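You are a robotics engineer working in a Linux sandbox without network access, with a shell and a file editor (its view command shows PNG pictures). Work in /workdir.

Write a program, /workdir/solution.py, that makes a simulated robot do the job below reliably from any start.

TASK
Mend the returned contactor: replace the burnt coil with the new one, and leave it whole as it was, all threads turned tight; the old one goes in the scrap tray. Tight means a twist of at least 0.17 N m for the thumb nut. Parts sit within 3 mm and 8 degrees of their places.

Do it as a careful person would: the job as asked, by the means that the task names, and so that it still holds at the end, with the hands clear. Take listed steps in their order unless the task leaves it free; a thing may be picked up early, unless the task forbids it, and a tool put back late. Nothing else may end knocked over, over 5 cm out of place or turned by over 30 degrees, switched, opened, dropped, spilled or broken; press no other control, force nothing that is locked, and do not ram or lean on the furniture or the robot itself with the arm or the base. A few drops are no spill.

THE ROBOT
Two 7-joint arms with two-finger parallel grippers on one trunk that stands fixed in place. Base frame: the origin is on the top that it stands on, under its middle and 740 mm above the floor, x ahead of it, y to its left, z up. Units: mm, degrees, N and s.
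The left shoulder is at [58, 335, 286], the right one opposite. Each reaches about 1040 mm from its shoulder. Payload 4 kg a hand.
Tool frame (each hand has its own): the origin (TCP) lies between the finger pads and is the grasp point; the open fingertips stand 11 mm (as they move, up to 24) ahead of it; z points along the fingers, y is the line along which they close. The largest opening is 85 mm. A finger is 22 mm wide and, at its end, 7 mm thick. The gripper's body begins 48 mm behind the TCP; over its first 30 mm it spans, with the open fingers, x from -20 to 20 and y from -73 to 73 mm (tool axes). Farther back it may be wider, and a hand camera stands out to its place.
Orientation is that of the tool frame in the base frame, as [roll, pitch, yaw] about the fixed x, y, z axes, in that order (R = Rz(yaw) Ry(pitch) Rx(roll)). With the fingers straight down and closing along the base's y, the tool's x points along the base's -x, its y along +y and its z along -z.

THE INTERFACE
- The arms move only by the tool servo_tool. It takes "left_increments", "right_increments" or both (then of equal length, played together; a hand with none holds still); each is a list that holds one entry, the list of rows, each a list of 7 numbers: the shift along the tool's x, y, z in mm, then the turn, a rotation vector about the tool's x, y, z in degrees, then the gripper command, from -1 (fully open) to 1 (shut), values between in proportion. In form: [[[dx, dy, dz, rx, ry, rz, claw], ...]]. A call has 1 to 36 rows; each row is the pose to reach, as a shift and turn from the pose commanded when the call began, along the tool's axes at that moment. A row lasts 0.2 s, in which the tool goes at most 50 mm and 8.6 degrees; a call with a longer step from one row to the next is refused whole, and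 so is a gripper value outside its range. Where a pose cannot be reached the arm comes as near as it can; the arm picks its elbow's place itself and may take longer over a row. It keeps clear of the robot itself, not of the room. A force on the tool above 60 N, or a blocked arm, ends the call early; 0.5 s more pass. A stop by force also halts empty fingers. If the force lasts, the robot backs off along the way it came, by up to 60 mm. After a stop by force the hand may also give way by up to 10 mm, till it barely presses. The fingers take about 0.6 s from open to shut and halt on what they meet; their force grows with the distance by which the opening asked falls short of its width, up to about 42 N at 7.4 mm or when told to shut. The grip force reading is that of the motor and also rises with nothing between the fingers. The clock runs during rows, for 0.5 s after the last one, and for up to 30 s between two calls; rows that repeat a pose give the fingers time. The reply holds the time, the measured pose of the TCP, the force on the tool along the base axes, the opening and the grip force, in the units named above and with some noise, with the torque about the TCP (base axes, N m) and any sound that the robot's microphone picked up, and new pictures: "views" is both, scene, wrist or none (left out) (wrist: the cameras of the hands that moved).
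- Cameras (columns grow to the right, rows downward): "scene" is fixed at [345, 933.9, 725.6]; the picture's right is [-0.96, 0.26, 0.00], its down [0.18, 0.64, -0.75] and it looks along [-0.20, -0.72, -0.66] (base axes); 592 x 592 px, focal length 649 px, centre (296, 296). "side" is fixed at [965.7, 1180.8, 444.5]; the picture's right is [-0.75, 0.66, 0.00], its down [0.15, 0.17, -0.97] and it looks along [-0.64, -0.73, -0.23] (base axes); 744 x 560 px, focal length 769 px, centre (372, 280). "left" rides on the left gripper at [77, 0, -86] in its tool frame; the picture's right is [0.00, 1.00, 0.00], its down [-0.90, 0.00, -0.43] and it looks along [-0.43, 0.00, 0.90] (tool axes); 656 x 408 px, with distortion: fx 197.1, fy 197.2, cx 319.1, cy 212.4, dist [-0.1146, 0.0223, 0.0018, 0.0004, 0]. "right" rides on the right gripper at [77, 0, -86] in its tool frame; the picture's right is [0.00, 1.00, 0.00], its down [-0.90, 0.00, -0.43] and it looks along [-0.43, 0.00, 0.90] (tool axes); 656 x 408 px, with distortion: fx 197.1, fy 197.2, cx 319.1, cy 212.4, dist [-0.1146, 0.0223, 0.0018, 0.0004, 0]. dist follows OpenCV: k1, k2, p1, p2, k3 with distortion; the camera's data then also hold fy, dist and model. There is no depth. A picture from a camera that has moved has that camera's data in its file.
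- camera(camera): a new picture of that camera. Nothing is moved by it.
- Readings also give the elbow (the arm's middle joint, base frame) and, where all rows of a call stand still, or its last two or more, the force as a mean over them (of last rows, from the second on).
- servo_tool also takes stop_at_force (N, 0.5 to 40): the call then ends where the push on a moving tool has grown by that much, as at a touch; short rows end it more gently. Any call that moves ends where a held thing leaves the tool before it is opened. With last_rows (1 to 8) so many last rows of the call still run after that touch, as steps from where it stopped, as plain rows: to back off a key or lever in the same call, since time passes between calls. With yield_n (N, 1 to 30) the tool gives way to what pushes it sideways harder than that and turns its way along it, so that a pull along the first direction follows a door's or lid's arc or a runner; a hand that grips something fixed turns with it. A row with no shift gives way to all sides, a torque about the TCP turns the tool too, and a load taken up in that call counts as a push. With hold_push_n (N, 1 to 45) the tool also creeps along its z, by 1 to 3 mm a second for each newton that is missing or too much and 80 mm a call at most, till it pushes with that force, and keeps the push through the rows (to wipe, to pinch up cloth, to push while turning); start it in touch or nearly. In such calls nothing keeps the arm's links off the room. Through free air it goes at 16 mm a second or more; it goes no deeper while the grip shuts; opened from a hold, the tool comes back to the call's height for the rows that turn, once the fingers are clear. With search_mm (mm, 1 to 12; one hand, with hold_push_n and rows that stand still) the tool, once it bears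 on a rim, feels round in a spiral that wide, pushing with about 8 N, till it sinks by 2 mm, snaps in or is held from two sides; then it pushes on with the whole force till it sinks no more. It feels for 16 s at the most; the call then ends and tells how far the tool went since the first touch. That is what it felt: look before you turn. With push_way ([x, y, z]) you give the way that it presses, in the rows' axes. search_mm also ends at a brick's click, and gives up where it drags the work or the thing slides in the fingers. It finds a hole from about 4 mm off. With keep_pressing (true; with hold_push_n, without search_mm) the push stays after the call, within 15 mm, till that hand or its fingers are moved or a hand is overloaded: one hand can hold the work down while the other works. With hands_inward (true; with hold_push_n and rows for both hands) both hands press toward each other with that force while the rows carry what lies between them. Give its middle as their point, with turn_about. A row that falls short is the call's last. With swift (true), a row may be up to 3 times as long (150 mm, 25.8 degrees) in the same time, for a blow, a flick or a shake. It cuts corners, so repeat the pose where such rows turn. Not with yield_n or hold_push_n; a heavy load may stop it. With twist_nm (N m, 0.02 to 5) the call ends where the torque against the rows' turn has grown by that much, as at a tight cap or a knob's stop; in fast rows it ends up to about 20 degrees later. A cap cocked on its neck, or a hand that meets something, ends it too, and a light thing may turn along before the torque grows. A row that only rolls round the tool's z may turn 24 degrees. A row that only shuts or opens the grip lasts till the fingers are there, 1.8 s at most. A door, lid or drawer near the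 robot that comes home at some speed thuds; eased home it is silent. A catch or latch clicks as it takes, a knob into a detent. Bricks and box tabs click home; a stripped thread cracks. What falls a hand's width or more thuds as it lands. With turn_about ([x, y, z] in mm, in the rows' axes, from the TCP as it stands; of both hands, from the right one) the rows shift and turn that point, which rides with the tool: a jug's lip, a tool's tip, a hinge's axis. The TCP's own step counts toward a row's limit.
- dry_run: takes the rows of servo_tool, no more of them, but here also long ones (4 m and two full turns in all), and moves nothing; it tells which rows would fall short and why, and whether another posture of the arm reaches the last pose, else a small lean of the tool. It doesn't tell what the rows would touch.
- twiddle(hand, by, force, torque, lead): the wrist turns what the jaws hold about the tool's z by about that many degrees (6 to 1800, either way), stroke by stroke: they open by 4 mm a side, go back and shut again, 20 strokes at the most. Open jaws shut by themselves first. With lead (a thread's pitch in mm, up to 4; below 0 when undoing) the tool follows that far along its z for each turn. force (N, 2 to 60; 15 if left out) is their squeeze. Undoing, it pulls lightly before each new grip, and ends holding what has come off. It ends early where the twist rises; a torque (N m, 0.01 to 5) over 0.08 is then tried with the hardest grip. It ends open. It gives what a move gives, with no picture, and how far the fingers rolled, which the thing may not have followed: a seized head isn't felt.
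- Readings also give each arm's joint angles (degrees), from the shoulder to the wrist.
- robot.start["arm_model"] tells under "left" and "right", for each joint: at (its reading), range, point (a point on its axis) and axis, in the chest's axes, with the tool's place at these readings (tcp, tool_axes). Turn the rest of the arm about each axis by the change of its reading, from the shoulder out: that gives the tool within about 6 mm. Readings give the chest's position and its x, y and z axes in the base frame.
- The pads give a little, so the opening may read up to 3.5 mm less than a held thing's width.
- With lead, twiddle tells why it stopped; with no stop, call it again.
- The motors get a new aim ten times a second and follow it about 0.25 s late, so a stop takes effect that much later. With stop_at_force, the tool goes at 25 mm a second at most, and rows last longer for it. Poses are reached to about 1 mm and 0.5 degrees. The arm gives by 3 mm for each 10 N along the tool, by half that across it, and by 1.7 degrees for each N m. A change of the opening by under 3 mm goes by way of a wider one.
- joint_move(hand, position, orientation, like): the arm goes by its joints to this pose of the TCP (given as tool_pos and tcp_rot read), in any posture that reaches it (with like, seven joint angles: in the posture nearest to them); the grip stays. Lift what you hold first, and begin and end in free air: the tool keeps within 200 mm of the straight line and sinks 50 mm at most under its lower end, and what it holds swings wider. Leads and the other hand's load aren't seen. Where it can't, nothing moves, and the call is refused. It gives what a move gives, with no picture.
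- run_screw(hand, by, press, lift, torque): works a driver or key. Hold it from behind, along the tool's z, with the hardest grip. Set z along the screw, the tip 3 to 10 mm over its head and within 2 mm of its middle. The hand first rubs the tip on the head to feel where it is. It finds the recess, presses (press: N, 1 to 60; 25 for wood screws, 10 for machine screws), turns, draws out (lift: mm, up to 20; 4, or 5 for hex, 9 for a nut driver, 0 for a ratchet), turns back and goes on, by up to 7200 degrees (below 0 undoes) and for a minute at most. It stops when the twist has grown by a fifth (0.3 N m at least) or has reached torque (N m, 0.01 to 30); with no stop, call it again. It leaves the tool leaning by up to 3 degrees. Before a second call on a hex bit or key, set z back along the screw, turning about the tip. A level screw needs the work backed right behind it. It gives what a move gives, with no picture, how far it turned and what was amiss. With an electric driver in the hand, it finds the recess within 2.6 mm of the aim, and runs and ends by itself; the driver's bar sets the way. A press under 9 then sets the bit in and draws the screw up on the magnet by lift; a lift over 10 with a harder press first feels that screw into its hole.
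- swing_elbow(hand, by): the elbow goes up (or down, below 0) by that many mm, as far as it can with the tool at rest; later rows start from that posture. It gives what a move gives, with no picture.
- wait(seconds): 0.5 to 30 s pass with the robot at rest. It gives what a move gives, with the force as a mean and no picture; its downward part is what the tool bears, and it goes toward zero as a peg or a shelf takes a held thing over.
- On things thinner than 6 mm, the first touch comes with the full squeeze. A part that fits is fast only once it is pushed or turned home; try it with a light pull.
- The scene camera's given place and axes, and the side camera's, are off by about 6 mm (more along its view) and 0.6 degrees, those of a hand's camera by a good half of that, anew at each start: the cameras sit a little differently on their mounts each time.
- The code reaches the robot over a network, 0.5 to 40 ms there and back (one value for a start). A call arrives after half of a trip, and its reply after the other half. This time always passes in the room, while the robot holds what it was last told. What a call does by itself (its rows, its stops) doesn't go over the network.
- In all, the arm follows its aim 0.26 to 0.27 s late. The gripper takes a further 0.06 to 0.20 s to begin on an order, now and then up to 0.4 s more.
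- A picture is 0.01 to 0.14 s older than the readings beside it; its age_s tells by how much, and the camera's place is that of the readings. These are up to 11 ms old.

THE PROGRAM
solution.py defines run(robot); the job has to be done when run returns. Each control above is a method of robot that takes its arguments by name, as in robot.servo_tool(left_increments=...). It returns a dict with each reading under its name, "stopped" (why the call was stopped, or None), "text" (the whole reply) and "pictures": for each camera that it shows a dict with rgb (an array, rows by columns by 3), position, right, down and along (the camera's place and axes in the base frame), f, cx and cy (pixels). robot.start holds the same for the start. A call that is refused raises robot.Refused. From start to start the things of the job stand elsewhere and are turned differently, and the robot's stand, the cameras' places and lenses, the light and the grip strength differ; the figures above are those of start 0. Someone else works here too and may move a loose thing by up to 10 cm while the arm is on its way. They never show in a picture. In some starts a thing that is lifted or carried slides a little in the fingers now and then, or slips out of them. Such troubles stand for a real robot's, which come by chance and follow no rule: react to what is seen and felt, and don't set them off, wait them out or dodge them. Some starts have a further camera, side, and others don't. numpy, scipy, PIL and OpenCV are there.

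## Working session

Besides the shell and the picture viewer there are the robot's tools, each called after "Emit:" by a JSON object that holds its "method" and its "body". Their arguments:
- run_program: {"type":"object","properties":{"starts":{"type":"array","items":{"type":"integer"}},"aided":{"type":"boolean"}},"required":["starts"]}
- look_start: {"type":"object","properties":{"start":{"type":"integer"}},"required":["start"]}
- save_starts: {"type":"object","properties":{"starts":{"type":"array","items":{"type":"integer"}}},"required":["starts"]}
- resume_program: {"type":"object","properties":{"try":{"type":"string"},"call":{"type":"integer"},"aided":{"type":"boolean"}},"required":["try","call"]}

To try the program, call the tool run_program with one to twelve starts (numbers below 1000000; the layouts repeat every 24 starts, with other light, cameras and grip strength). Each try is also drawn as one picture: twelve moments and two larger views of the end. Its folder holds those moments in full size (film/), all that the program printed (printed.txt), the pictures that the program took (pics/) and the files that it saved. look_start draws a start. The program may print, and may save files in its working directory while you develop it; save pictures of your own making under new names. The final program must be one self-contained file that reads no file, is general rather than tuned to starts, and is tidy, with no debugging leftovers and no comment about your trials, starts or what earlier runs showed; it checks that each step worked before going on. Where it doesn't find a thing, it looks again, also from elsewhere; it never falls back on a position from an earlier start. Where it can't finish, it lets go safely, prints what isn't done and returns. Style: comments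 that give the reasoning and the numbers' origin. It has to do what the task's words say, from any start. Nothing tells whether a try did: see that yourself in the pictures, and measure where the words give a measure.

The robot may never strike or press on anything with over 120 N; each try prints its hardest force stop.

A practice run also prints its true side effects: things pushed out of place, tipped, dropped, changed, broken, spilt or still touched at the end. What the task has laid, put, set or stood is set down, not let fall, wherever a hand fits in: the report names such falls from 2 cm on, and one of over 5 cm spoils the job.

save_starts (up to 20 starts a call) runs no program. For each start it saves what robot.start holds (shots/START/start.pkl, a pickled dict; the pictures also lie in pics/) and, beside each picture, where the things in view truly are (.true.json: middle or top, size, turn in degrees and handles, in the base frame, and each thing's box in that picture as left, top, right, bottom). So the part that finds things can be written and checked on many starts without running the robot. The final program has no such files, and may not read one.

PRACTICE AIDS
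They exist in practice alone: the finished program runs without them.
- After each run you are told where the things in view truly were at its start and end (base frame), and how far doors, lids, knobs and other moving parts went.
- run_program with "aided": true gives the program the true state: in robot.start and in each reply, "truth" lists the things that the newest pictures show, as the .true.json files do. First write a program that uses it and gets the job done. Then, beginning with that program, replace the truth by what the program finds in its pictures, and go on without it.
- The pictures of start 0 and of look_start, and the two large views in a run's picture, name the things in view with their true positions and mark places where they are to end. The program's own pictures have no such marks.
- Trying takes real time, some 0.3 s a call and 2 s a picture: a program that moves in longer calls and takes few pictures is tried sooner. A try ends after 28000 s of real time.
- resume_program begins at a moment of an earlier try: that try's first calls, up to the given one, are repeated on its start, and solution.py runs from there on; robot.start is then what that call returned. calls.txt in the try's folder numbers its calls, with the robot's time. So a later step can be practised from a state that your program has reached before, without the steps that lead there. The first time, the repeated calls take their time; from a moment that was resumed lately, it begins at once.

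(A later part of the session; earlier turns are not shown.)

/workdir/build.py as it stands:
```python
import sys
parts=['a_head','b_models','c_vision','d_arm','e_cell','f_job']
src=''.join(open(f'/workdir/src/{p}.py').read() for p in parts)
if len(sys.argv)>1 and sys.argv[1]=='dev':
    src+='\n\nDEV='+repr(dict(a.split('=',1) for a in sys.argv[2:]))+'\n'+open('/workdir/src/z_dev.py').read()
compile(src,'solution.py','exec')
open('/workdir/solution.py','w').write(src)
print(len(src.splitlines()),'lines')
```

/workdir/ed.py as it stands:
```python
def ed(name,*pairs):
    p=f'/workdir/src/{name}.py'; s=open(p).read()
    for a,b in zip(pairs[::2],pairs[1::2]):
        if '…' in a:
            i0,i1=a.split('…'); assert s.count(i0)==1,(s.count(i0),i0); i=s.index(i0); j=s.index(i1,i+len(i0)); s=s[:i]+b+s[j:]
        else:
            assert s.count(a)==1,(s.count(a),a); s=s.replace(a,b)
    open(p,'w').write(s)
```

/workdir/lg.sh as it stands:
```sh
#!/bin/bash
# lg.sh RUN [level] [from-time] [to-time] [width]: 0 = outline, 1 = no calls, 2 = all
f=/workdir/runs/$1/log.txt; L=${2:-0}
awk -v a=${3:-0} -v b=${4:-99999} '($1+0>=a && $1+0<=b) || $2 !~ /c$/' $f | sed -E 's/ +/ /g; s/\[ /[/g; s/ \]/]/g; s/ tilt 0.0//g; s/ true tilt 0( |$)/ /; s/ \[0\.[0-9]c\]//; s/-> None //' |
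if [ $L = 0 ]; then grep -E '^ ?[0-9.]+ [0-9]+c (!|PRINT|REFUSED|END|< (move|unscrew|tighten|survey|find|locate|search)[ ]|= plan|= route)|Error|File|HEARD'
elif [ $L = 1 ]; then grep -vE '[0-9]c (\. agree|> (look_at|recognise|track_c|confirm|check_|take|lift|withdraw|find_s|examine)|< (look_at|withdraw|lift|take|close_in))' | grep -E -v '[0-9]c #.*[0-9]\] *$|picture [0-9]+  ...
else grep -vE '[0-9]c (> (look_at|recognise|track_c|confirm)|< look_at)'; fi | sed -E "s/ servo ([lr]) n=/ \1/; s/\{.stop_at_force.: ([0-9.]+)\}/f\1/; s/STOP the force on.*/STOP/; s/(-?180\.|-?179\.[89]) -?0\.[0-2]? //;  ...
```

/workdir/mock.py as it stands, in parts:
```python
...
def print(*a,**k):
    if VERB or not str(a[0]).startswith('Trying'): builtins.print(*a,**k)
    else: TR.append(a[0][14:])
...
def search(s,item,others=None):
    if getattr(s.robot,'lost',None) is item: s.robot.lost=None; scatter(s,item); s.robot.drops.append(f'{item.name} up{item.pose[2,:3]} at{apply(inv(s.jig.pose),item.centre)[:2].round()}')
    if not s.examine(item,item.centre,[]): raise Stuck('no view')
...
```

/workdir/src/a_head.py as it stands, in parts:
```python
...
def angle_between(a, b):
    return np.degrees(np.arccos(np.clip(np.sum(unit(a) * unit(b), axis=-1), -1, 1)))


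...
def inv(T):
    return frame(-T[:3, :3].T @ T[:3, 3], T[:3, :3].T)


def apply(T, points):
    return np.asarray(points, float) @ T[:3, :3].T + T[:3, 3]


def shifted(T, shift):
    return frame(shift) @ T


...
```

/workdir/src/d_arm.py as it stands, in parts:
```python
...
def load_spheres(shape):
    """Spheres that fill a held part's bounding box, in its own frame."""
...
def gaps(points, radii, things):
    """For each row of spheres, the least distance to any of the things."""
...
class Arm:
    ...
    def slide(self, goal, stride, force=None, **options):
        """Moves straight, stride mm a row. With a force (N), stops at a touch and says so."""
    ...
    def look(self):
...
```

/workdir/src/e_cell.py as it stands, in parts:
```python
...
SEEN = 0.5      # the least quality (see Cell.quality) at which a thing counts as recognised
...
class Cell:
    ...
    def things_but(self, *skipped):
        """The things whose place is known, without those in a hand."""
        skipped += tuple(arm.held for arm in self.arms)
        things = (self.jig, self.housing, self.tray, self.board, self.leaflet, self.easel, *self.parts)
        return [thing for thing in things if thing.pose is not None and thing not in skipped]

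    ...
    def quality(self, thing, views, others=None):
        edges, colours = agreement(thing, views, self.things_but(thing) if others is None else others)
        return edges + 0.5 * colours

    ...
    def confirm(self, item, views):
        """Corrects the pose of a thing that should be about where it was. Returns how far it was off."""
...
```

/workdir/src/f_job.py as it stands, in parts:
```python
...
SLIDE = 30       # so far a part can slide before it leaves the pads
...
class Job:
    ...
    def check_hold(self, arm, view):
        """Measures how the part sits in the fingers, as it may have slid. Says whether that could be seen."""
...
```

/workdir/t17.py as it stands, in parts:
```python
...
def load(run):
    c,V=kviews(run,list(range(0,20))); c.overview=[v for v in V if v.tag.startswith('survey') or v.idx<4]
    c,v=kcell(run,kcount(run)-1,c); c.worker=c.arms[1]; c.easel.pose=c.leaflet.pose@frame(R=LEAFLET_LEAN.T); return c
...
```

View /workdir/pics/m.png

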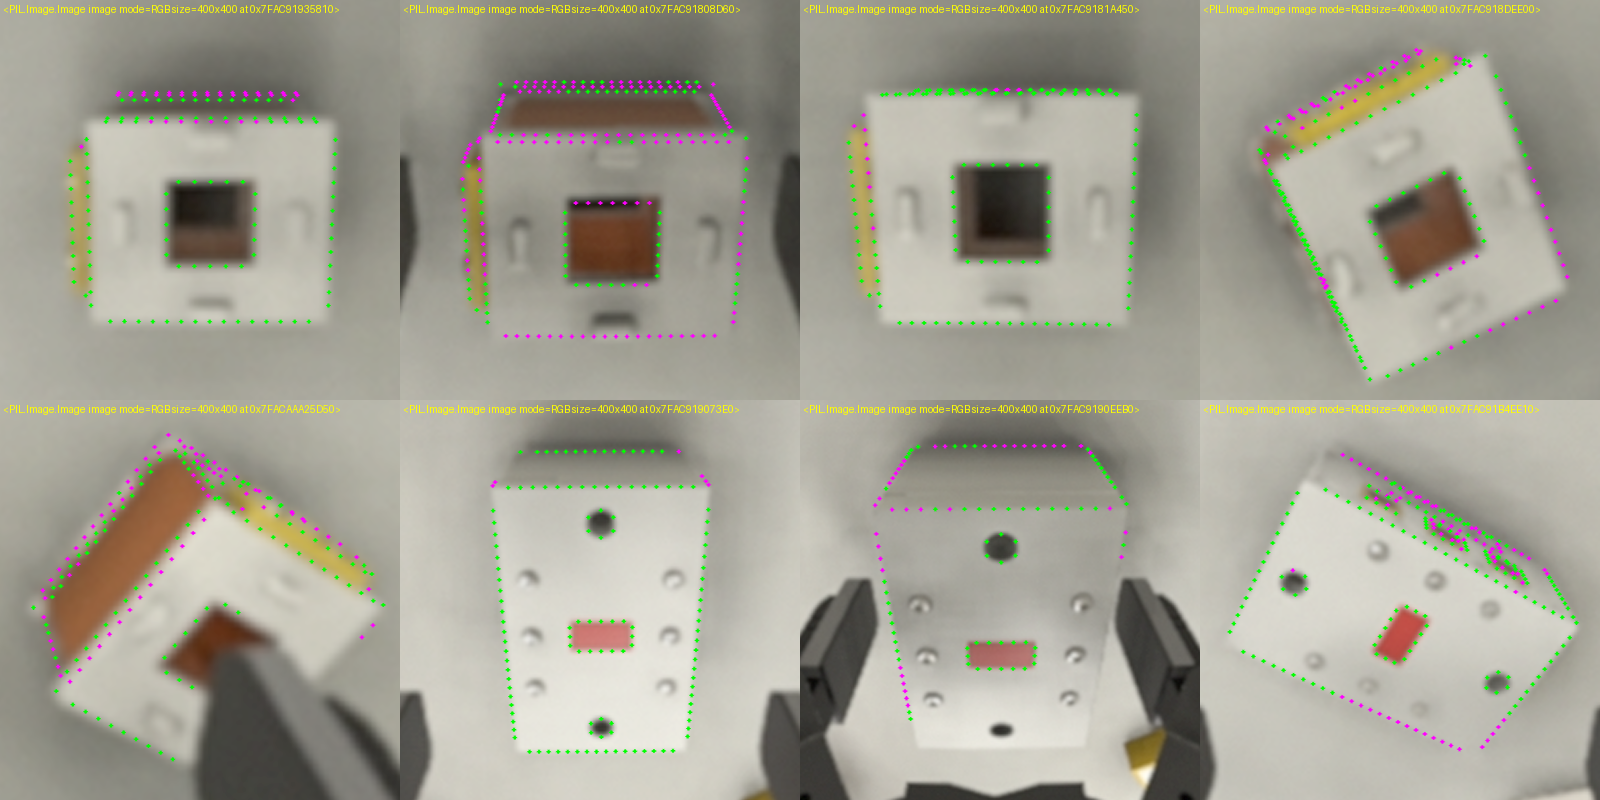

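```bash
cd /workdir && cat > t37.py <<'EOF'
import re,glob,collections,numpy as np
res=collections.defaultdict(list)
for f in sorted(glob.glob('runs/0[34]*_start*/log.txt')):
    if int(f[5:8])<33: continue
    L=[re.sub(r' +',' ',l).replace('[ ','[') for l in open(f)]
    qs=[]; ctx=''; mode=None
    for i,l in enumerate(L):
        m=re.search(r'> (insert|set_down|lift)\(',l)
        if m: ctx=m[1]
        m=re.search(r'> (check_hold|check_seat|track_contactor)\(',l)
        if m and not (mode=='check_seat' and m[1]=='track_contactor'): qs=[]; mode=m[1]
        m=re.search(r'agree (.*) e=(\S+) c=(\S+) q=(\S+) at',l)
        if m:
            if m[1]=='contactor': res['contactor',''].append((float(m[4]),f[5:-8],L[i].split()[0]))
            else: qs.append((float(m[4]),m[1]))
        m=re.search(r'< check_hold -> (True|False)',l)
        if m and qs: res[max(qs)[1],'hold '+ctx].append((max(qs)[0],f[5:-8],l.split()[0])); mode=None
        if re.search(r'[<!] check_seat',l) and qs: res[qs[0][1],'seat'].append((max(qs[:2])[0],f[5:-8],l.split()[0])); mode=None
for k,v in sorted(res.items()):
    v.sort(); print(k,len(v),'median',v[len(v)//2][0],v[:5])
EOF
python3 t37.py; ./lg.sh 040_start503 2 0 9999 200 | grep -B12 -A6 'recognise -> .*0.44\]' | cut -c1-170
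```

```text
('armature', 'hold insert') 104 median 0.9 [(0.78, '041_start600', '562.9'), (0.78, '041_start614', '565.4'), (0.79, '039_start97', '520.6'), (0.8, '040_start494', '590.5'), (0.81, '039_start107', '564.2')]
('armature', 'hold lift') 131 median 0.87 [(0.55, '038_start53', '772.1'), (0.66, '038_start66', '1173.7'), (0.7, '039_start98', '1019.9'), (0.7, '039_start98', '1075.7'), (0.72, '039_start97', '512.8')]
('armature', 'hold set_down') 72 median 0.89 [(0.58, '042_start738', '668.5'), (0.68, '039_start96', '653.1'), (0.75, '039_start97', '382.2'), (0.75, '040_start494', '401.0'), (0.76, '039_start98', '796.2')]
('armature', 'seat') 52 median 1.0 [(0.84, '039_start97', '533.7'), (0.86, '039_start107', '576.9'), (0.88, '042_start733', '634.7'), (0.92, '042_start720', '625.4'), (0.92, '042_start738', '710.9')]
('burnt coil', 'hold lift') 61 median 1.01 [(0.78, '038_start74', '642.0'), (0.93, '041_start610', '446.1'), (0.93, '041_start614', '446.0'), (0.94, '040_start481', '437.3'), (0.95, '036_start32', '438.8')]
('burnt coil', 'hold set_down') 57 median 0.85 [(0.67, '038_start74', '649.5'), (0.71, '040_start502', '452.9'), (0.75, '039_start107', '479.4'), (0.76, '039_start100', '440.9'), (0.76, '041_start608', '445.9')]
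('contactor', '') 1848 median 0.85 [(0.57, '042_start733', '393.3'), (0.59, '041_start608', '679.1'), (0.59, '041_start610', '724.2'), (0.59, '042_start733', '397.7'), (0.6, '042_start725', '375.5')]
('head', 'hold insert') 104 median 0.86 [(0.61, '036_start27', '703.8'), (0.67, '040_start481', '576.1'), (0.67, '042_start738', '742.7'), (0.68, '038_start66', '1464.5'), (0.68, '039_start105', '805.5')]
('head', 'hold lift') 114 median 0.67 [(0.43, '039_start97', '549.6'), (0.44, '042_start720', '668.4'), (0.46, '040_start498', '634.9'), (0.49, '042_start738', '728.2'), (0.51, '036_start27', '697.1')]
('head', 'hold set_down') 55 median 0.58 [(0.41, '039_start99', '347.4'), (0.43, '039_start97', '347.0'), (0.43, '042_start720', '410.6'), (0.46, '038_start49', '345.6'), (0.48, '042_start738', '381.3')]
('head', 'seat') 51 median 0.93 [(0.81, '036_start27', '723.2'), (0.84, '040_start481', '589.4'), (0.84, '042_start720', '830.0'), (0.85, '039_start105', '818.6'), (0.86, '042_start721', '687.6')]
('new coil', 'hold insert') 106 median 0.83 [(0.7, '039_start99', '484.2'), (0.7, '042_start725', '674.4'), (0.71, '039_start99', '479.4'), (0.72, '036_start34', '596.6'), (0.72, '041_start610', '598.4')]
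('new coil', 'hold lift') 87 median 0.76 [(0.57, '041_start605', '578.0'), (0.59, '039_start101', '516.8'), (0.61, '041_start610', '565.8'), (0.61, '042_start725', '634.3'), (0.63, '038_start53', '709.0')]
('new coil', 'hold set_down') 32 median 0.74 [(0.57, '041_start605', '584.7'), (0.61, '036_start34', '517.7'), (0.62, '042_start725', '638.6'), (0.63, '041_start610', '567.3'), (0.65, '040_start484', '509.4')]
('new coil', 'seat') 53 median 0.9 [(0.74, '042_start733', '599.6'), (0.77, '042_start725', '683.7'), (0.8, '042_start738', '649.5'), (0.81, '041_start608', '537.7'), (0.83, '038_start56', '617.8')]
('thumb nut', 'hold insert') 196 median 1.09 [(0.87, '042_start720', '862.2'), (0.9, '041_start600', '775.9'), (0.92, '038_start49', '641.8'), (0.92, '038_start49', '768.9'), (0.93, '038_start49', '766.4')]
('thumb nut', 'hold lift') 220 median 1.1 [(0.59, '042_start733', '1052.8'), (0.97, '038_start74', '452.0'), (0.97, '042_start733', '915.6'), (0.98, '040_start482', '376.1'), (0.98, '042_start720', '340.0')]
('thumb nut', 'hold set_down') 122 median 1.11 [(0.85, '042_start733', '1192.4'), (0.85, '042_start733', '1227.8'), (0.86, '042_start733', '1212.8'), (0.87, '042_start733', '1057.8'), (0.87, '042_start733', '1129.5')]
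('thumb nut', 'seat') 209 median 1.08 [(0.47, '042_start742', '1016.5'), (0.54, '036_start45', '758.1'), (0.66, '036_start34', '820.2'), (0.67, '039_start98', '1574.8'), (0.78, '035_start28', '151.9')]
 563.1 40c . agree head e=0.21 c=-0.08 q=0.17 at [637.9 376.4 41.2] yaw -62.5 tilt 87.7
 563.1 41c . agree head e=0.17 c=-0.04 q=0.15 at [602.6 385.3 41.6] yaw 117.0 tilt 89.6
 563.1 41c . agree head e=0.16 c=-0.02 q=0.15 at [592.8 398.1 54.9] yaw -136.0 tilt 7.5
 563.1 42c . agree head e=0.28 c=-0.02 q=0.27 at [627.2 393.5 31.] yaw -139.8 tilt 21.3
 563.1 42c . agree head e=0.19 c=-0.09 q=0.14 at [632.1 382.6 65.5] yaw 164.7 tilt 75.4
 563.1 42c . agree head e=0.37 c=-0.03 q=0.35 at [613.1 376.1 45.7] yaw 49.1 tilt 47.0
 563.1 42c . agree head e=0.29 c=-0.08 q=0.25 at [607.4 345.2 74.8] yaw 165.4 tilt 105.8
 563.1 42c . agree head e=0.46 c=-0.05 q=0.44 at [626.5 391.4 -1.2] yaw 43.0 tilt 2.4
 563.1 43c . agree head e=0.24 c=-0.02 q=0.23 at [627.5 403.5 5.8] yaw -138.0 tilt 10.4
 563.1 43c . agree head e=0.17 c=0.00 q=0.17 at [643. 393.1 46.9] yaw -134.8 tilt 50.0
 563.1 43c . agree head e=0.37 c=0.00 q=0.37 at [618.4 355.8 21.5] yaw -30.6 tilt 14.6
 563.1 43c . agree head e=0.46 c=-0.05 q=0.43 at [625.6 391.9 -0.] yaw 42.6
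 563.1 43c < recognise -> [[625.6 391.9 -0.] yaw 42.6, 0.44] [3.9c]
 563.1 43c < examine -> False head: c=[591.7 393.8 77.3] yaw -135.2 tilt 0.4 | err [-51.3 -14.2 54.3] dyaw 0.8 [4.2c]
 563.1 43c > search(head)
 570.5 43c #249 l14 [55.1 -128.7 -118.] -> [591.7 394.6 219.] [-60.] F [-0.9 0.4 -0.3] T 0.0 w 85.2 0.1 q [-14 74 71 61] el38 
 570.5 43c #250 picture 73 left
 575.5 43c #251 l22 [-54.3 126.9 0. -0. 0. -147.9] -> [454.8 377.5 219.5] [179.7 0.2 87.9] F [-1.5 0.6 -0.8] T -0.02 w 85.2 0.2 q [20 104 60 -74] el27 
 576.4 43c #252 l2 [-0.3 -2. -0. 0. -0. -2.1] -> [452.5 376.9 219.3] [90.] F [0.5 0. 0.] T -0.02 w 85.2 0.1 q [20 104 60 -76] el29 
```

```bash
cd /workdir && cp -r src src_bak11 && cat > e8.py <<'EOF'
from ed import ed
ed('e_cell', "BESIDE = 130 ", "FAINT = 0.35    # enough for one that is expected there: in the hand's shadow, pale parts hardly show\nBESIDE = 130 ")
ed('e_cell', "    def confirm(self, item, views):", "    def confirm(self, item, views, enough=FAINT):")
ed('e_cell', "        if self.quality(item, views, others) < SEEN or moved > 8:", "        if self.quality(item, views, others) < enough or moved > 8:")
ed('e_cell', """            if flat_score > score - 0.06:
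""", """            load = load_spheres(shape)
            propped = gaps(apply(flat, load[:, :3])[None], load[:, 3], others)[0] < 5
            if flat_score > score - (0.06 if propped else 0.2):
""")
ed('f_job', """        part, tool, others = arm.held, arm.pose, self.cell.things_but()
        view = copy.copy(view)
""", """        part, tool, others = arm.held, arm.pose, self.cell.things_but()
        if angle_between(part.centre - view.eye, -Z) < 18:    # a slide along the line of sight does not show
            return False
        view = copy.copy(view)
""")
ed('f_job', """        leeway = 6 if self.check_hold(arm, view) else SLIDE + 10
        if in_tray:
            cell.confirm(cell.tray, [view])
""", """        # A touch that comes early tells of something in the way, but only if the hold is known well.
        leeway = 6 if self.check_hold(arm, view) and not self.hold_in_doubt else SLIDE + 10
        if in_tray:
            cell.confirm(cell.tray, [view], SEEN)
""")
ed('f_job', """                   or arm.slide(shifted(tool, -leeway * Z), 1, force=3))""", """                   or arm.slide(shifted(tool, -SLIDE * Z), 1, force=3))""")
ed('f_job', """            cell.tray.sure &= not in_tray
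""", """            cell.tray.sure &= not in_tray
            self.hold_in_doubt = True
""")
ed('f_job', """            cell.confirm(part, [arm.look()])

    def insert""", """            cell.confirm(part, [arm.look()], 0.8 * part.enough)

    def insert""")
ed('f_job', """        self.grasp = None
""", """        self.grasp, self.hold_in_doubt = None, False
""")
ed('f_job', """        arm.held, arm.hold, self.grasp = part, shifted(inv(grasp.pose), miss), grasp
""", """        arm.held, arm.hold = part, shifted(inv(grasp.pose), miss)
        self.grasp, self.hold_in_doubt = grasp, False
""")
EOF
python3 e8.py && diff -r src_bak11 src; grep -n "confirm\|check_hold" mock.py src/z_dev.py
```

```text
diff -r src_bak11/e_cell.py src/e_cell.py
7a8
> FAINT = 0.35    # enough for one that is expected there: in the hand's shadow, pale parts hardly show
304c305,307
<             if flat_score > score - 0.06:
---
>             load = load_spheres(shape)
>             propped = gaps(apply(flat, load[:, :3])[None], load[:, 3], others)[0] < 5
>             if flat_score > score - (0.06 if propped else 0.2):
399c402
<     def confirm(self, item, views):
---
>     def confirm(self, item, views, enough=FAINT):
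404c407
<         if self.quality(item, views, others) < SEEN or moved > 8:
---
>         if self.quality(item, views, others) < enough or moved > 8:
diff -r src_bak11/f_job.py src/f_job.py
291c291
<         self.grasp = None
---
>         self.grasp, self.hold_in_doubt = None, False
370c370,371
<         arm.held, arm.hold, self.grasp = part, shifted(inv(grasp.pose), miss), grasp
---
>         arm.held, arm.hold = part, shifted(inv(grasp.pose), miss)
>         self.grasp, self.hold_in_doubt = grasp, False
396a398,399
>         if angle_between(part.centre - view.eye, -Z) < 18:    # a slide along the line of sight does not show
>             return False
424c427,428
<         leeway = 6 if self.check_hold(arm, view) else SLIDE + 10
---
>         # A touch that comes early tells of something in the way, but only if the hold is known well.
>         leeway = 6 if self.check_hold(arm, view) and not self.hold_in_doubt else SLIDE + 10
426c430
<             cell.confirm(cell.tray, [view])
---
>             cell.confirm(cell.tray, [view], SEEN)
431c435
<                    or arm.slide(shifted(tool, -leeway * Z), 1, force=3))
---
>                    or arm.slide(shifted(tool, -SLIDE * Z), 1, force=3))
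435a440
>             self.hold_in_doubt = True
442c447
<             cell.confirm(part, [arm.look()])
---
>             cell.confirm(part, [arm.look()], 0.8 * part.enough)
mock.py:49:Cell.confirm=lambda s,i,v:0
mock.py:51:Job.check_hold=lambda s,a,v:True
src/z_dev.py:84:        elif name == 'check_hold':
src/z_dev.py:104:for _n in ('survey', 'find_surroundings', 'look_at', 'recognise', 'examine', 'search', 'locate', 'confirm', 'track_contactor'):
src/z_dev.py:110:for _n in ('withdraw', 'close_in', 'take', 'lift', 'check_hold', 'set_down', 'insert', 'check_seat', 'move', 'find', 'unscrew',
```

```bash
cd /workdir && python3 - <<'EOF'
from ed import ed
ed('f_job', "if seen else SLIDE\n", "if seen else SLIDE * inside\n")
EOF
sed -i 's/Cell.confirm=lambda s,i,v:0/Cell.confirm=lambda s,i,v,e=0:0/' mock.py; awk 'length>120' src/[a-f]_*.py; OMP_NUM_THREADS=1 timeout 550 python3 mock.py all 2>&1 | cut -c1-150 | tail -26
```

```text
0 right ok lifts 11 drops 0 nudges 0 t 620 cpu 17 tight 3.4 other 26 strokes [120.0, 216.0] {} edge [155, 95, 170, 143, 136] len 3119 rows 201 mean h 
1 left ok lifts 10 drops 0 nudges 0 t 553 cpu 6 tight 13.3 other 3 strokes [216.0, 216.0] {} edge [185, 235, 235, 235, 235] len 2800 rows 175 mean h 9
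2 left ok lifts 11 drops 0 nudges 0 t 669 cpu 18 tight 4.6 other 24 strokes [216.0, 72.0] {} edge [115, 115, 235, 163, 106] len 3573 rows 257 mean h 9
3 left ok lifts 10 drops 0 nudges 0 t 560 cpu 5 tight 90.8 other 2 strokes [216.0, 216.0] {} edge [185, 235, 215, 231, 116] len 3338 rows 206 mean h 9
4 right ok lifts 11 drops 0 nudges 0 t 588 cpu 7 tight -3.0 other 13 strokes [216.0, 168.0] {} edge [185, 235, 235, 195, 235] len 2816 rows 187 mean h
5 left ok lifts 11 drops 0 nudges 0 t 602 cpu 21 tight 4.8 other 4 strokes [216.0, 72.0] {} edge [115, 144, 235, 160, 81] len 2891 rows 190 mean h 93 
6 left ok lifts 10 drops 0 nudges 0 t 556 cpu 5 tight 40.8 other 3 strokes [216.0, 216.0] {} edge [185, 235, 215, 212, 164] len 2903 rows 190 mean h 1
7 left ok lifts 10 drops 0 nudges 0 t 559 cpu 5 tight 109.5 other 2 strokes [216.0, 216.0] {} edge [185, 235, 235, 235, 235] len 3055 rows 191 mean h 
8 right ok lifts 11 drops 0 nudges 0 t 621 cpu 12 tight -2.9 other 22 strokes [216.0, 168.0] {} edge [185, 235, 235, 187, 235] len 3715 rows 254 mean 
9 left ok lifts 10 drops 0 nudges 0 t 558 cpu 6 tight 43.0 other 2 strokes [216.0, 216.0] {} edge [185, 235, 235, 235, 119] len 2982 rows 212 mean h 9
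10 right ok lifts 11 drops 0 nudges 0 t 588 cpu 9 tight -3.0 other 10 strokes [216.0, 168.0] {} edge [185, 235, 235, 206, 235] len 2812 rows 190 mean 
11 left ok lifts 10 drops 0 nudges 0 t 542 cpu 5 tight 83.9 other 2 strokes [216.0, 216.0] {} edge [185, 235, 235, 235, 235] len 3020 rows 193 mean h 
12 left ok lifts 10 drops 0 nudges 0 t 544 cpu 5 tight 74.0 other 1 strokes [216.0, 216.0] {} edge [185, 235, 235, 228, 112] len 2937 rows 202 mean h 
13 right ok lifts 11 drops 0 nudges 0 t 583 cpu 9 tight -3.1 other 11 strokes [216.0, 168.0] {} edge [185, 235, 235, 173, 235] len 2785 rows 181 mean 
14 right ok lifts 11 drops 0 nudges 0 t 608 cpu 13 tight 3.6 other 25 strokes [120.0, 216.0] {} edge [185, 115, 95, 163, 185] len 2600 rows 172 mean h
16 right ok lifts 11 drops 0 nudges 0 t 596 cpu 9 tight -2.9 other 11 strokes [216.0, 168.0] {} edge [185, 235, 235, 215, 235] len 3572 rows 230 mean 
17 left ok lifts 10 drops 0 nudges 0 t 546 cpu 4 tight 45.2 other 2 strokes [216.0, 216.0] {} edge [185, 235, 235, 235, 235] len 2981 rows 181 mean h 
18 right ok lifts 11 drops 0 nudges 0 t 641 cpu 38 tight 7.0 other 25 strokes [120.0, 216.0] {} edge [115, 119, 119, 92, 159] len 3941 rows 281 mean h
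19 left ok lifts 10 drops 0 nudges 0 t 555 cpu 5 tight 34.5 other 2 strokes [216.0, 216.0] {} edge [185, 235, 235, 196, 173] len 2657 rows 172 mean h 
20 left ok lifts 10 drops 0 nudges 0 t 555 cpu 5 tight 61.8 other 1 strokes [216.0, 216.0] {} edge [185, 235, 235, 235, 235] len 3184 rows 194 mean h 
21 right ok lifts 11 drops 0 nudges 0 t 600 cpu 8 tight -3.0 other 26 strokes [216.0, 168.0] {} edge [185, 235, 235, 185, 235] len 2768 rows 183 mean 
22 right ok lifts 11 drops 0 nudges 0 t 631 cpu 24 tight -3.1 other 26 strokes [216.0, 168.0] {} edge [185, 235, 233, 193, 235] len 3947 rows 270 mean
23 left ok lifts 10 drops 0 nudges 0 t 556 cpu 5 tight 70.6 other 2 strokes [216.0, 216.0] {} edge [185, 235, 215, 234, 235] len 3515 rows 220 mean h 
```

```bash
cd /workdir && python3 build.py dev limit=5000 && cp -r src src_bak12
```

```text
2576 lines
```

Emit:
{"method": "run_program", "body": {"starts": [840,841,842,844,845,851,852,853,854,855,858,861], "aided": true}}

```text
start 840: the program ran to its end; ended at 891 s after 403 calls; force stops 0; side effects: none; picture: runs/043_start840/film.png
truly, at the start (base frame, mm): new coil middle [68.0, -102.0, 22.0], turned 25.0 degrees; contact head middle [110.0, 175.0, 79.0], turned 90.0 degrees; thumb nut middle [110.0, 141.0, 110.0], turned 90.0 degrees; thumb nut middle [110.0, 209.0, 110.0], turned 90.0 degrees; burnt coil middle [112.0, 175.0, 42.0], turned 90.0 degrees; scrap tray top [191.0, 510.0, 4.0], turned 127.0 degrees; scrap tray middle [191.0, 510.0, 15.0], turned 127.0 degrees; magnet housing middle [110.0, 175.0, 62.0], turned 90.0 degrees; spare coil kit board middle [145.0, -133.0, 4.0], turned 85.0 degrees
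truly, at the end (base frame, mm): new coil middle [111.0, 176.0, 42.0], turned 89.0 degrees; contact head middle [110.0, 176.0, 79.0], turned 89.0 degrees; thumb nut middle [109.0, 141.0, 110.0], turned 78.0 degrees; thumb nut middle [110.0, 209.0, 110.0], turned 20.0 degrees; burnt coil middle [200.0, 491.0, 21.0], turned -87.0 degrees; scrap tray top [191.0, 510.0, 4.0], turned 127.0 degrees; magnet housing middle [110.0, 175.0, 62.0], turned 89.0 degrees; repair jig middle [110.0, 175.0, 9.0], turned 90.0 degrees; coil change leaflet middle [-119.0, 270.0, 133.0], turned 89.0 degrees; spare coil kit board middle [145.0, -133.0, 4.0], turned 85.0 degrees; yellow box middle [-50.0, 655.0, 8.0], turned 91.0 degrees; scrap tray middle [191.0, 510.0, 15.0], turned 127.0 degrees
The contactor is mended.

start 841: the program ran to its end; ended at 810 s after 370 calls; force stops 0; side effects: none; picture: runs/043_start841/film.png
truly, at the start (base frame, mm): new coil middle [480.0, 492.0, 17.0], turned -78.0 degrees; contact head middle [364.0, 378.0, 79.0], turned -135.0 degrees; thumb nut middle [388.0, 402.0, 110.0], turned -135.0 degrees; thumb nut middle [340.0, 354.0, 110.0], turned -135.0 degrees; burnt coil middle [363.0, 379.0, 42.0], turned -135.0 degrees; scrap tray top [130.0, 132.0, 4.0], turned -138.0 degrees; magnet housing middle [364.0, 378.0, 62.0], turned -135.0 degrees; repair jig middle [364.0, 378.0, 9.0], turned -135.0 degrees; spare coil kit board middle [558.0, 639.0, 4.0], turned -131.0 degrees; coil change leaflet middle [564.0, 235.0, 133.0], turned -141.0 degrees; yellow box middle [138.0, -74.0, 8.0], turned -134.0 degrees; scrap tray middle [130.0, 132.0, 15.0], turned -138.0 degrees
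truly, at the end (base frame, mm): new coil middle [362.0, 380.0, 42.0], turned -136.0 degrees; contact head middle [363.0, 379.0, 79.0], turned -136.0 degrees; thumb nut middle [388.0, 402.0, 110.0], turned 78.0 degrees; thumb nut middle [339.0, 355.0, 110.0], turned 101.0 degrees; burnt coil middle [130.0, 128.0, 21.0], turned 104.0 degrees; scrap tray top [130.0, 132.0, 4.0], turned -138.0 degrees; magnet housing middle [364.0, 378.0, 62.0], turned -136.0 degrees; repair jig middle [364.0, 378.0, 9.0], turned -135.0 degrees; coil change leaflet middle [564.0, 235.0, 133.0], turned -141.0 degrees; spare coil kit board middle [558.0, 639.0, 4.0], turned -131.0 degrees; scrap tray middle [130.0, 132.0, 15.0], turned -138.0 degrees
The contactor is mended.

start 842: the program ran to its end; ended at 1514 s after 636 calls; force stops 0; side effects: none; picture: runs/043_start842/film.png
truly, at the start (base frame, mm): new coil middle [153.0, -420.0, 21.0], turned 103.0 degrees; contact head middle [60.0, -175.0, 79.0], turned 90.0 degrees; thumb nut middle [60.0, -209.0, 110.0], turned 90.0 degrees; thumb nut middle [60.0, -141.0, 110.0], turned 90.0 degrees; burnt coil middle [61.0, -175.0, 42.0], turned 90.0 degrees; scrap tray top [51.0, 156.0, 4.0], turned 65.0 degrees; spare coil kit board middle [137.0, -503.0, 4.0], turned 108.0 degrees
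truly, at the end (base frame, mm): new coil middle [61.0, -175.0, 42.0], turned 90.0 degrees; contact head middle [60.0, -175.0, 79.0], turned 90.0 degrees; thumb nut middle [177.0, -176.0, 9.0], turned -143.0 degrees; thumb nut middle [0.0, -42.0, 9.0], turned -65.0 degrees; burnt coil middle [52.0, 151.0, 21.0], turned 118.0 degrees; scrap tray top [51.0, 156.0, 4.0], turned 65.0 degrees; spare coil kit board middle [137.0, -503.0, 4.0], turned 108.0 degrees; yellow box middle [-100.0, 305.0, 8.0], turned 91.0 degrees
Trying again: the new coil does not sit right.
Trying again: there is no way to move the new coil.
Trying again: the new coil does not go in.
Trying again: the thumb nut slipped out of the fingers.
Stopped: the thumb nut is nowhere to be seen. Not done: put on and tighten a thumb nut; put on and tighten a thumb nut.

start 844: the program ran to its end; ended at 875 s after 388 calls; force stops 0; side effects: none; picture: runs/043_start844/film.png
truly, at the start (base frame, mm): new coil middle [197.0, 409.0, 17.0], turned 98.0 degrees; contact head middle [140.0, 175.0, 79.0], turned -90.0 degrees; thumb nut middle [140.0, 209.0, 110.0], turned -90.0 degrees; thumb nut middle [140.0, 141.0, 110.0], turned -90.0 degrees; burnt coil middle [138.0, 175.0, 42.0], turned -90.0 degrees; scrap tray top [102.0, -177.0, 4.0], turned -88.0 degrees; coil change leaflet middle [444.0, 205.0, 133.0], turned -78.0 degrees; magnet housing middle [140.0, 175.0, 62.0], turned -90.0 degrees; repair jig middle [140.0, 175.0, 9.0], turned -90.0 degrees; yellow box middle [300.0, -305.0, 8.0], turned -89.0 degrees; scrap tray middle [102.0, -177.0, 15.0], turned -88.0 degrees
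truly, at the end (base frame, mm): new coil middle [138.0, 175.0, 42.0], turned -91.0 degrees; contact head middle [140.0, 175.0, 79.0], turned -91.0 degrees; thumb nut middle [140.0, 209.0, 110.0], turned 120.0 degrees; thumb nut middle [139.0, 141.0, 110.0], turned -176.0 degrees; burnt coil middle [106.0, -172.0, 21.0], turned -121.0 degrees; scrap tray top [102.0, -177.0, 4.0], turned -88.0 degrees; magnet housing middle [140.0, 175.0, 62.0], turned -91.0 degrees; repair jig middle [140.0, 175.0, 9.0], turned -90.0 degrees; coil change leaflet middle [444.0, 205.0, 133.0], turned -78.0 degrees; spare coil kit board middle [52.0, 482.0, 4.0], turned -80.0 degrees; scrap tray middle [102.0, -177.0, 15.0], turned -88.0 degrees
The contactor is mended.

start 845: the program ran to its end; ended at 964 s after 430 calls; force stops 0; side effects: none; picture: runs/043_start845/film.png
truly, at the start (base frame, mm): new coil middle [209.0, -444.0, 17.0], turned 90.0 degrees; contact head middle [60.0, -175.0, 79.0], turned 90.0 degrees; thumb nut middle [60.0, -209.0, 110.0], turned 90.0 degrees; thumb nut middle [60.0, -141.0, 110.0], turned 90.0 degrees; burnt coil middle [61.0, -175.0, 42.0], turned 90.0 degrees; scrap tray top [134.0, 86.0, 4.0], turned 97.0 degrees
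truly, at the end (base frame, mm): new coil middle [62.0, -174.0, 42.0], turned 89.0 degrees; contact head middle [60.0, -175.0, 79.0], turned 89.0 degrees; thumb nut middle [60.0, -208.0, 110.0], turned 152.0 degrees; thumb nut middle [60.0, -140.0, 110.0], turned -52.0 degrees; burnt coil middle [135.0, 86.0, 21.0], turned -30.0 degrees; scrap tray top [134.0, 86.0, 4.0], turned 97.0 degrees; magnet housing middle [60.0, -174.0, 62.0], turned 89.0 degrees; repair jig middle [60.0, -175.0, 9.0], turned 90.0 degrees; coil change leaflet middle [-193.0, -302.0, 133.0], turned 102.0 degrees; scrap tray middle [134.0, 86.0, 15.0], turned 97.0 degrees; spare coil kit board middle [81.0, -517.0, 4.0], turned 125.0 degrees
The contactor is mended.

start 851: the program ran to its end; ended at 820 s after 375 calls; force stops 0; side effects: none; picture: runs/043_start851/film.png
truly, at the start (base frame, mm): new coil middle [453.0, 435.0, 17.0], turned -6.0 degrees; contact head middle [294.0, 378.0, 79.0], turned -135.0 degrees; thumb nut middle [318.0, 402.0, 110.0], turned -135.0 degrees; thumb nut middle [269.0, 354.0, 110.0], turned -135.0 degrees; burnt coil middle [292.0, 379.0, 42.0], turned -135.0 degrees; scrap tray top [94.0, 170.0, 4.0], turned -141.0 degrees; coil change leaflet middle [522.0, 176.0, 133.0], turned -122.0 degrees; spare coil kit board middle [434.0, 621.0, 4.0], turned -147.0 degrees; magnet housing middle [294.0, 378.0, 62.0], turned -135.0 degrees; scrap tray middle [94.0, 170.0, 15.0], turned -141.0 degrees; repair jig middle [294.0, 378.0, 9.0], turned -135.0 degrees; yellow box middle [67.0, -74.0, 8.0], turned -134.0 degrees
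truly, at the end (base frame, mm): new coil middle [293.0, 379.0, 42.0], turned -136.0 degrees; contact head middle [294.0, 378.0, 79.0], turned -136.0 degrees; thumb nut middle [318.0, 402.0, 110.0], turned 126.0 degrees; thumb nut middle [269.0, 354.0, 110.0], turned 69.0 degrees; burnt coil middle [93.0, 142.0, 21.0], turned 104.0 degrees; scrap tray top [94.0, 170.0, 4.0], turned -141.0 degrees; magnet housing middle [293.0, 378.0, 62.0], turned -136.0 degrees; repair jig middle [294.0, 378.0, 9.0], turned -135.0 degrees; coil change leaflet middle [522.0, 176.0, 133.0], turned -122.0 degrees; spare coil kit board middle [434.0, 621.0, 4.0], turned -147.0 degrees; scrap tray middle [94.0, 170.0, 15.0], turned -141.0 degrees; yellow box middle [67.0, -74.0, 8.0], turned -134.0 degrees
The contactor is mended.

start 852: the program ran to its end; ended at 801 s after 358 calls; force stops 0; side effects: none; picture: runs/043_start852/film.png
truly, at the start (base frame, mm): new coil middle [253.0, 442.0, 17.0], turned 149.0 degrees; contact head middle [329.0, 343.0, 79.0], turned -135.0 degrees; thumb nut middle [353.0, 367.0, 110.0], turned -135.0 degrees; thumb nut middle [305.0, 319.0, 110.0], turned -135.0 degrees; burnt coil middle [328.0, 344.0, 42.0], turned -135.0 degrees; scrap tray top [98.0, 117.0, 4.0], turned -120.0 degrees; coil change leaflet middle [518.0, 147.0, 133.0], turned -126.0 degrees; magnet housing middle [329.0, 343.0, 62.0], turned -135.0 degrees; spare coil kit board middle [486.0, 620.0, 4.0], turned -174.0 degrees; repair jig middle [329.0, 343.0, 9.0], turned -135.0 degrees; scrap tray middle [98.0, 117.0, 15.0], turned -120.0 degrees
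truly, at the end (base frame, mm): new coil middle [328.0, 344.0, 42.0], turned -136.0 degrees; contact head middle [329.0, 343.0, 79.0], turned -136.0 degrees; thumb nut middle [353.0, 367.0, 110.0], turned -148.0 degrees; thumb nut middle [304.0, 319.0, 110.0], turned 164.0 degrees; burnt coil middle [99.0, 114.0, 21.0], turned 105.0 degrees; scrap tray top [98.0, 117.0, 4.0], turned -120.0 degrees; magnet housing middle [329.0, 343.0, 62.0], turned -136.0 degrees; repair jig middle [329.0, 343.0, 9.0], turned -135.0 degrees; coil change leaflet middle [518.0, 147.0, 133.0], turned -126.0 degrees; spare coil kit board middle [486.0, 620.0, 4.0], turned -174.0 degrees; scrap tray middle [98.0, 117.0, 15.0], turned -120.0 degrees
The contactor is mended.

start 853: the program ran to its end; ended at 926 s after 412 calls; force stops 0; side effects: none; picture: runs/043_start853/film.png
truly, at the start (base frame, mm): new coil middle [155.0, 465.0, 25.0], turned -54.0 degrees; contact head middle [140.0, 175.0, 79.0], turned -90.0 degrees; thumb nut middle [140.0, 209.0, 110.0], turned -90.0 degrees; thumb nut middle [140.0, 141.0, 110.0], turned -90.0 degrees; burnt coil middle [138.0, 175.0, 42.0], turned -90.0 degrees; scrap tray top [73.0, -166.0, 4.0], turned -105.0 degrees; coil change leaflet middle [438.0, 132.0, 133.0], turned -76.0 degrees; magnet housing middle [140.0, 175.0, 62.0], turned -90.0 degrees; spare coil kit board middle [118.0, 481.0, 4.0], turned -96.0 degrees; repair jig middle [140.0, 175.0, 9.0], turned -90.0 degrees
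truly, at the end (base frame, mm): new coil middle [138.0, 175.0, 42.0], turned -90.0 degrees; contact head middle [139.0, 175.0, 79.0], turned -90.0 degrees; thumb nut middle [140.0, 209.0, 110.0], turned 130.0 degrees; thumb nut middle [140.0, 141.0, 110.0], turned 138.0 degrees; burnt coil middle [76.0, -161.0, 21.0], turned -121.0 degrees; scrap tray top [73.0, -166.0, 4.0], turned -105.0 degrees; magnet housing middle [140.0, 175.0, 62.0], turned -90.0 degrees; repair jig middle [140.0, 175.0, 9.0], turned -90.0 degrees; coil change leaflet middle [438.0, 132.0, 133.0], turned -76.0 degrees; spare coil kit board middle [118.0, 481.0, 4.0], turned -96.0 degrees; scrap tray middle [73.0, -166.0, 15.0], turned -105.0 degrees
The contactor is mended.

start 854: the program ran to its end; ended at 938 s after 414 calls; force stops 0; side effects: none; picture: runs/043_start854/film.png
truly, at the start (base frame, mm): new coil middle [53.0, -121.0, 23.0], turned 75.0 degrees; contact head middle [110.0, 175.0, 79.0], turned 90.0 degrees; thumb nut middle [110.0, 141.0, 110.0], turned 90.0 degrees; thumb nut middle [110.0, 209.0, 110.0], turned 90.0 degrees; burnt coil middle [112.0, 175.0, 42.0], turned 90.0 degrees; scrap tray top [188.0, 475.0, 4.0], turned 58.0 degrees; magnet housing middle [110.0, 175.0, 62.0], turned 90.0 degrees; scrap tray middle [188.0, 475.0, 15.0], turned 58.0 degrees; repair jig middle [110.0, 175.0, 9.0], turned 90.0 degrees; spare coil kit board middle [128.0, -124.0, 4.0], turned 75.0 degrees
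truly, at the end (base frame, mm): new coil middle [112.0, 176.0, 42.0], turned 89.0 degrees; contact head middle [109.0, 176.0, 79.0], turned 89.0 degrees; thumb nut middle [109.0, 141.0, 110.0], turned 55.0 degrees; thumb nut middle [110.0, 209.0, 110.0], turned -72.0 degrees; burnt coil middle [183.0, 457.0, 21.0], turned -57.0 degrees; scrap tray top [188.0, 475.0, 4.0], turned 58.0 degrees; magnet housing middle [110.0, 175.0, 62.0], turned 89.0 degrees; repair jig middle [110.0, 175.0, 9.0], turned 90.0 degrees; coil change leaflet middle [-191.0, 136.0, 133.0], turned 86.0 degrees; spare coil kit board middle [128.0, -124.0, 4.0], turned 75.0 degrees; yellow box middle [-50.0, 655.0, 8.0], turned 91.0 degrees; scrap tray middle [188.0, 475.0, 15.0], turned 58.0 degrees
The contactor is mended.

start 855: the program ran to its end; ended at 833 s after 382 calls; force stops 0; side effects: none; picture: runs/043_start855/film.png
truly, at the start (base frame, mm): new coil middle [426.0, 550.0, 17.0], turned 84.0 degrees; contact head middle [364.0, 378.0, 79.0], turned -135.0 degrees; thumb nut middle [388.0, 402.0, 110.0], turned -135.0 degrees; thumb nut middle [340.0, 354.0, 110.0], turned -135.0 degrees; burnt coil middle [363.0, 379.0, 42.0], turned -135.0 degrees; scrap tray top [103.0, 145.0, 4.0], turned -110.0 degrees; coil change leaflet middle [481.0, 171.0, 133.0], turned -142.0 degrees; spare coil kit board middle [570.0, 649.0, 4.0], turned -116.0 degrees; magnet housing middle [364.0, 378.0, 62.0], turned -135.0 degrees; repair jig middle [364.0, 378.0, 9.0], turned -135.0 degrees; yellow box middle [138.0, -74.0, 8.0], turned -134.0 degrees; scrap tray middle [103.0, 145.0, 15.0], turned -110.0 degrees
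truly, at the end (base frame, mm): new coil middle [362.0, 379.0, 42.0], turned -136.0 degrees; contact head middle [364.0, 378.0, 79.0], turned -135.0 degrees; thumb nut middle [388.0, 402.0, 110.0], turned 106.0 degrees; thumb nut middle [340.0, 354.0, 110.0], turned 95.0 degrees; burnt coil middle [104.0, 140.0, 21.0], turned 105.0 degrees; scrap tray top [103.0, 145.0, 4.0], turned -110.0 degrees; magnet housing middle [364.0, 378.0, 62.0], turned -136.0 degrees; repair jig middle [364.0, 378.0, 9.0], turned -135.0 degrees; coil change leaflet middle [481.0, 171.0, 133.0], turned -142.0 degrees; spare coil kit board middle [570.0, 649.0, 4.0], turned -116.0 degrees; scrap tray middle [103.0, 145.0, 15.0], turned -110.0 degrees
The contactor is mended.

start 858: the program ran to its end; ended at 983 s after 418 calls; force stops 0; side effects: none; picture: runs/043_start858/film.png
truly, at the start (base frame, mm): new coil middle [87.0, -91.0, 25.0], turned 64.0 degrees; contact head middle [10.0, 175.0, 79.0], turned 90.0 degrees; thumb nut middle [10.0, 141.0, 110.0], turned 90.0 degrees; thumb nut middle [10.0, 209.0, 110.0], turned 90.0 degrees; burnt coil middle [12.0, 175.0, 42.0], turned 90.0 degrees; scrap tray top [40.0, 490.0, 4.0], turned 96.0 degrees
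truly, at the end (base frame, mm): new coil middle [12.0, 174.0, 42.0], turned 89.0 degrees; sprung armature middle [11.0, 174.0, 70.0], turned 89.0 degrees; contact head middle [10.0, 174.0, 79.0], turned 89.0 degrees; thumb nut middle [10.0, 141.0, 110.0], turned 68.0 degrees; thumb nut middle [11.0, 209.0, 110.0], turned -80.0 degrees; burnt coil middle [38.0, 477.0, 21.0], turned -92.0 degrees; scrap tray top [40.0, 490.0, 4.0], turned 96.0 degrees; magnet housing middle [10.0, 175.0, 62.0], turned 89.0 degrees; repair jig middle [10.0, 175.0, 9.0], turned 90.0 degrees; coil change leaflet middle [-261.0, 281.0, 133.0], turned 86.0 degrees; spare coil kit board middle [58.0, -141.0, 4.0], turned 116.0 degrees; scrap tray middle [40.0, 490.0, 15.0], turned 96.0 degrees
Trying again: the left arm has no free way.
The contactor is mended.

start 861: the program ran to its end; ended at 930 s after 415 calls; force stops 0; side effects: none; picture: runs/043_start861/film.png
truly, at the start (base frame, mm): new coil middle [153.0, 371.0, 17.0], turned -68.0 degrees; contact head middle [140.0, 175.0, 79.0], turned -90.0 degrees; thumb nut middle [140.0, 209.0, 110.0], turned -90.0 degrees; thumb nut middle [140.0, 141.0, 110.0], turned -90.0 degrees; burnt coil middle [138.0, 175.0, 42.0], turned -90.0 degrees; scrap tray top [92.0, -148.0, 4.0], turned -95.0 degrees; coil change leaflet middle [444.0, 202.0, 133.0], turned -82.0 degrees; magnet housing middle [140.0, 175.0, 62.0], turned -90.0 degrees; repair jig middle [140.0, 175.0, 9.0], turned -90.0 degrees; scrap tray middle [92.0, -148.0, 15.0], turned -95.0 degrees; yellow box middle [300.0, -305.0, 8.0], turned -89.0 degrees
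truly, at the end (base frame, mm): new coil middle [139.0, 175.0, 42.0], turned -91.0 degrees; contact head middle [140.0, 175.0, 79.0], turned -91.0 degrees; thumb nut middle [141.0, 209.0, 110.0], turned 117.0 degrees; thumb nut middle [140.0, 141.0, 110.0], turned 123.0 degrees; burnt coil middle [93.0, -133.0, 21.0], turned -119.0 degrees; scrap tray top [92.0, -148.0, 4.0], turned -95.0 degrees; magnet housing middle [140.0, 175.0, 62.0], turned -91.0 degrees; repair jig middle [140.0, 175.0, 9.0], turned -90.0 degrees; coil change leaflet middle [444.0, 202.0, 133.0], turned -82.0 degrees; spare coil kit board middle [63.0, 505.0, 4.0], turned -86.0 degrees; scrap tray middle [92.0, -148.0, 15.0], turned -95.0 degrees
The contactor is mended.
```

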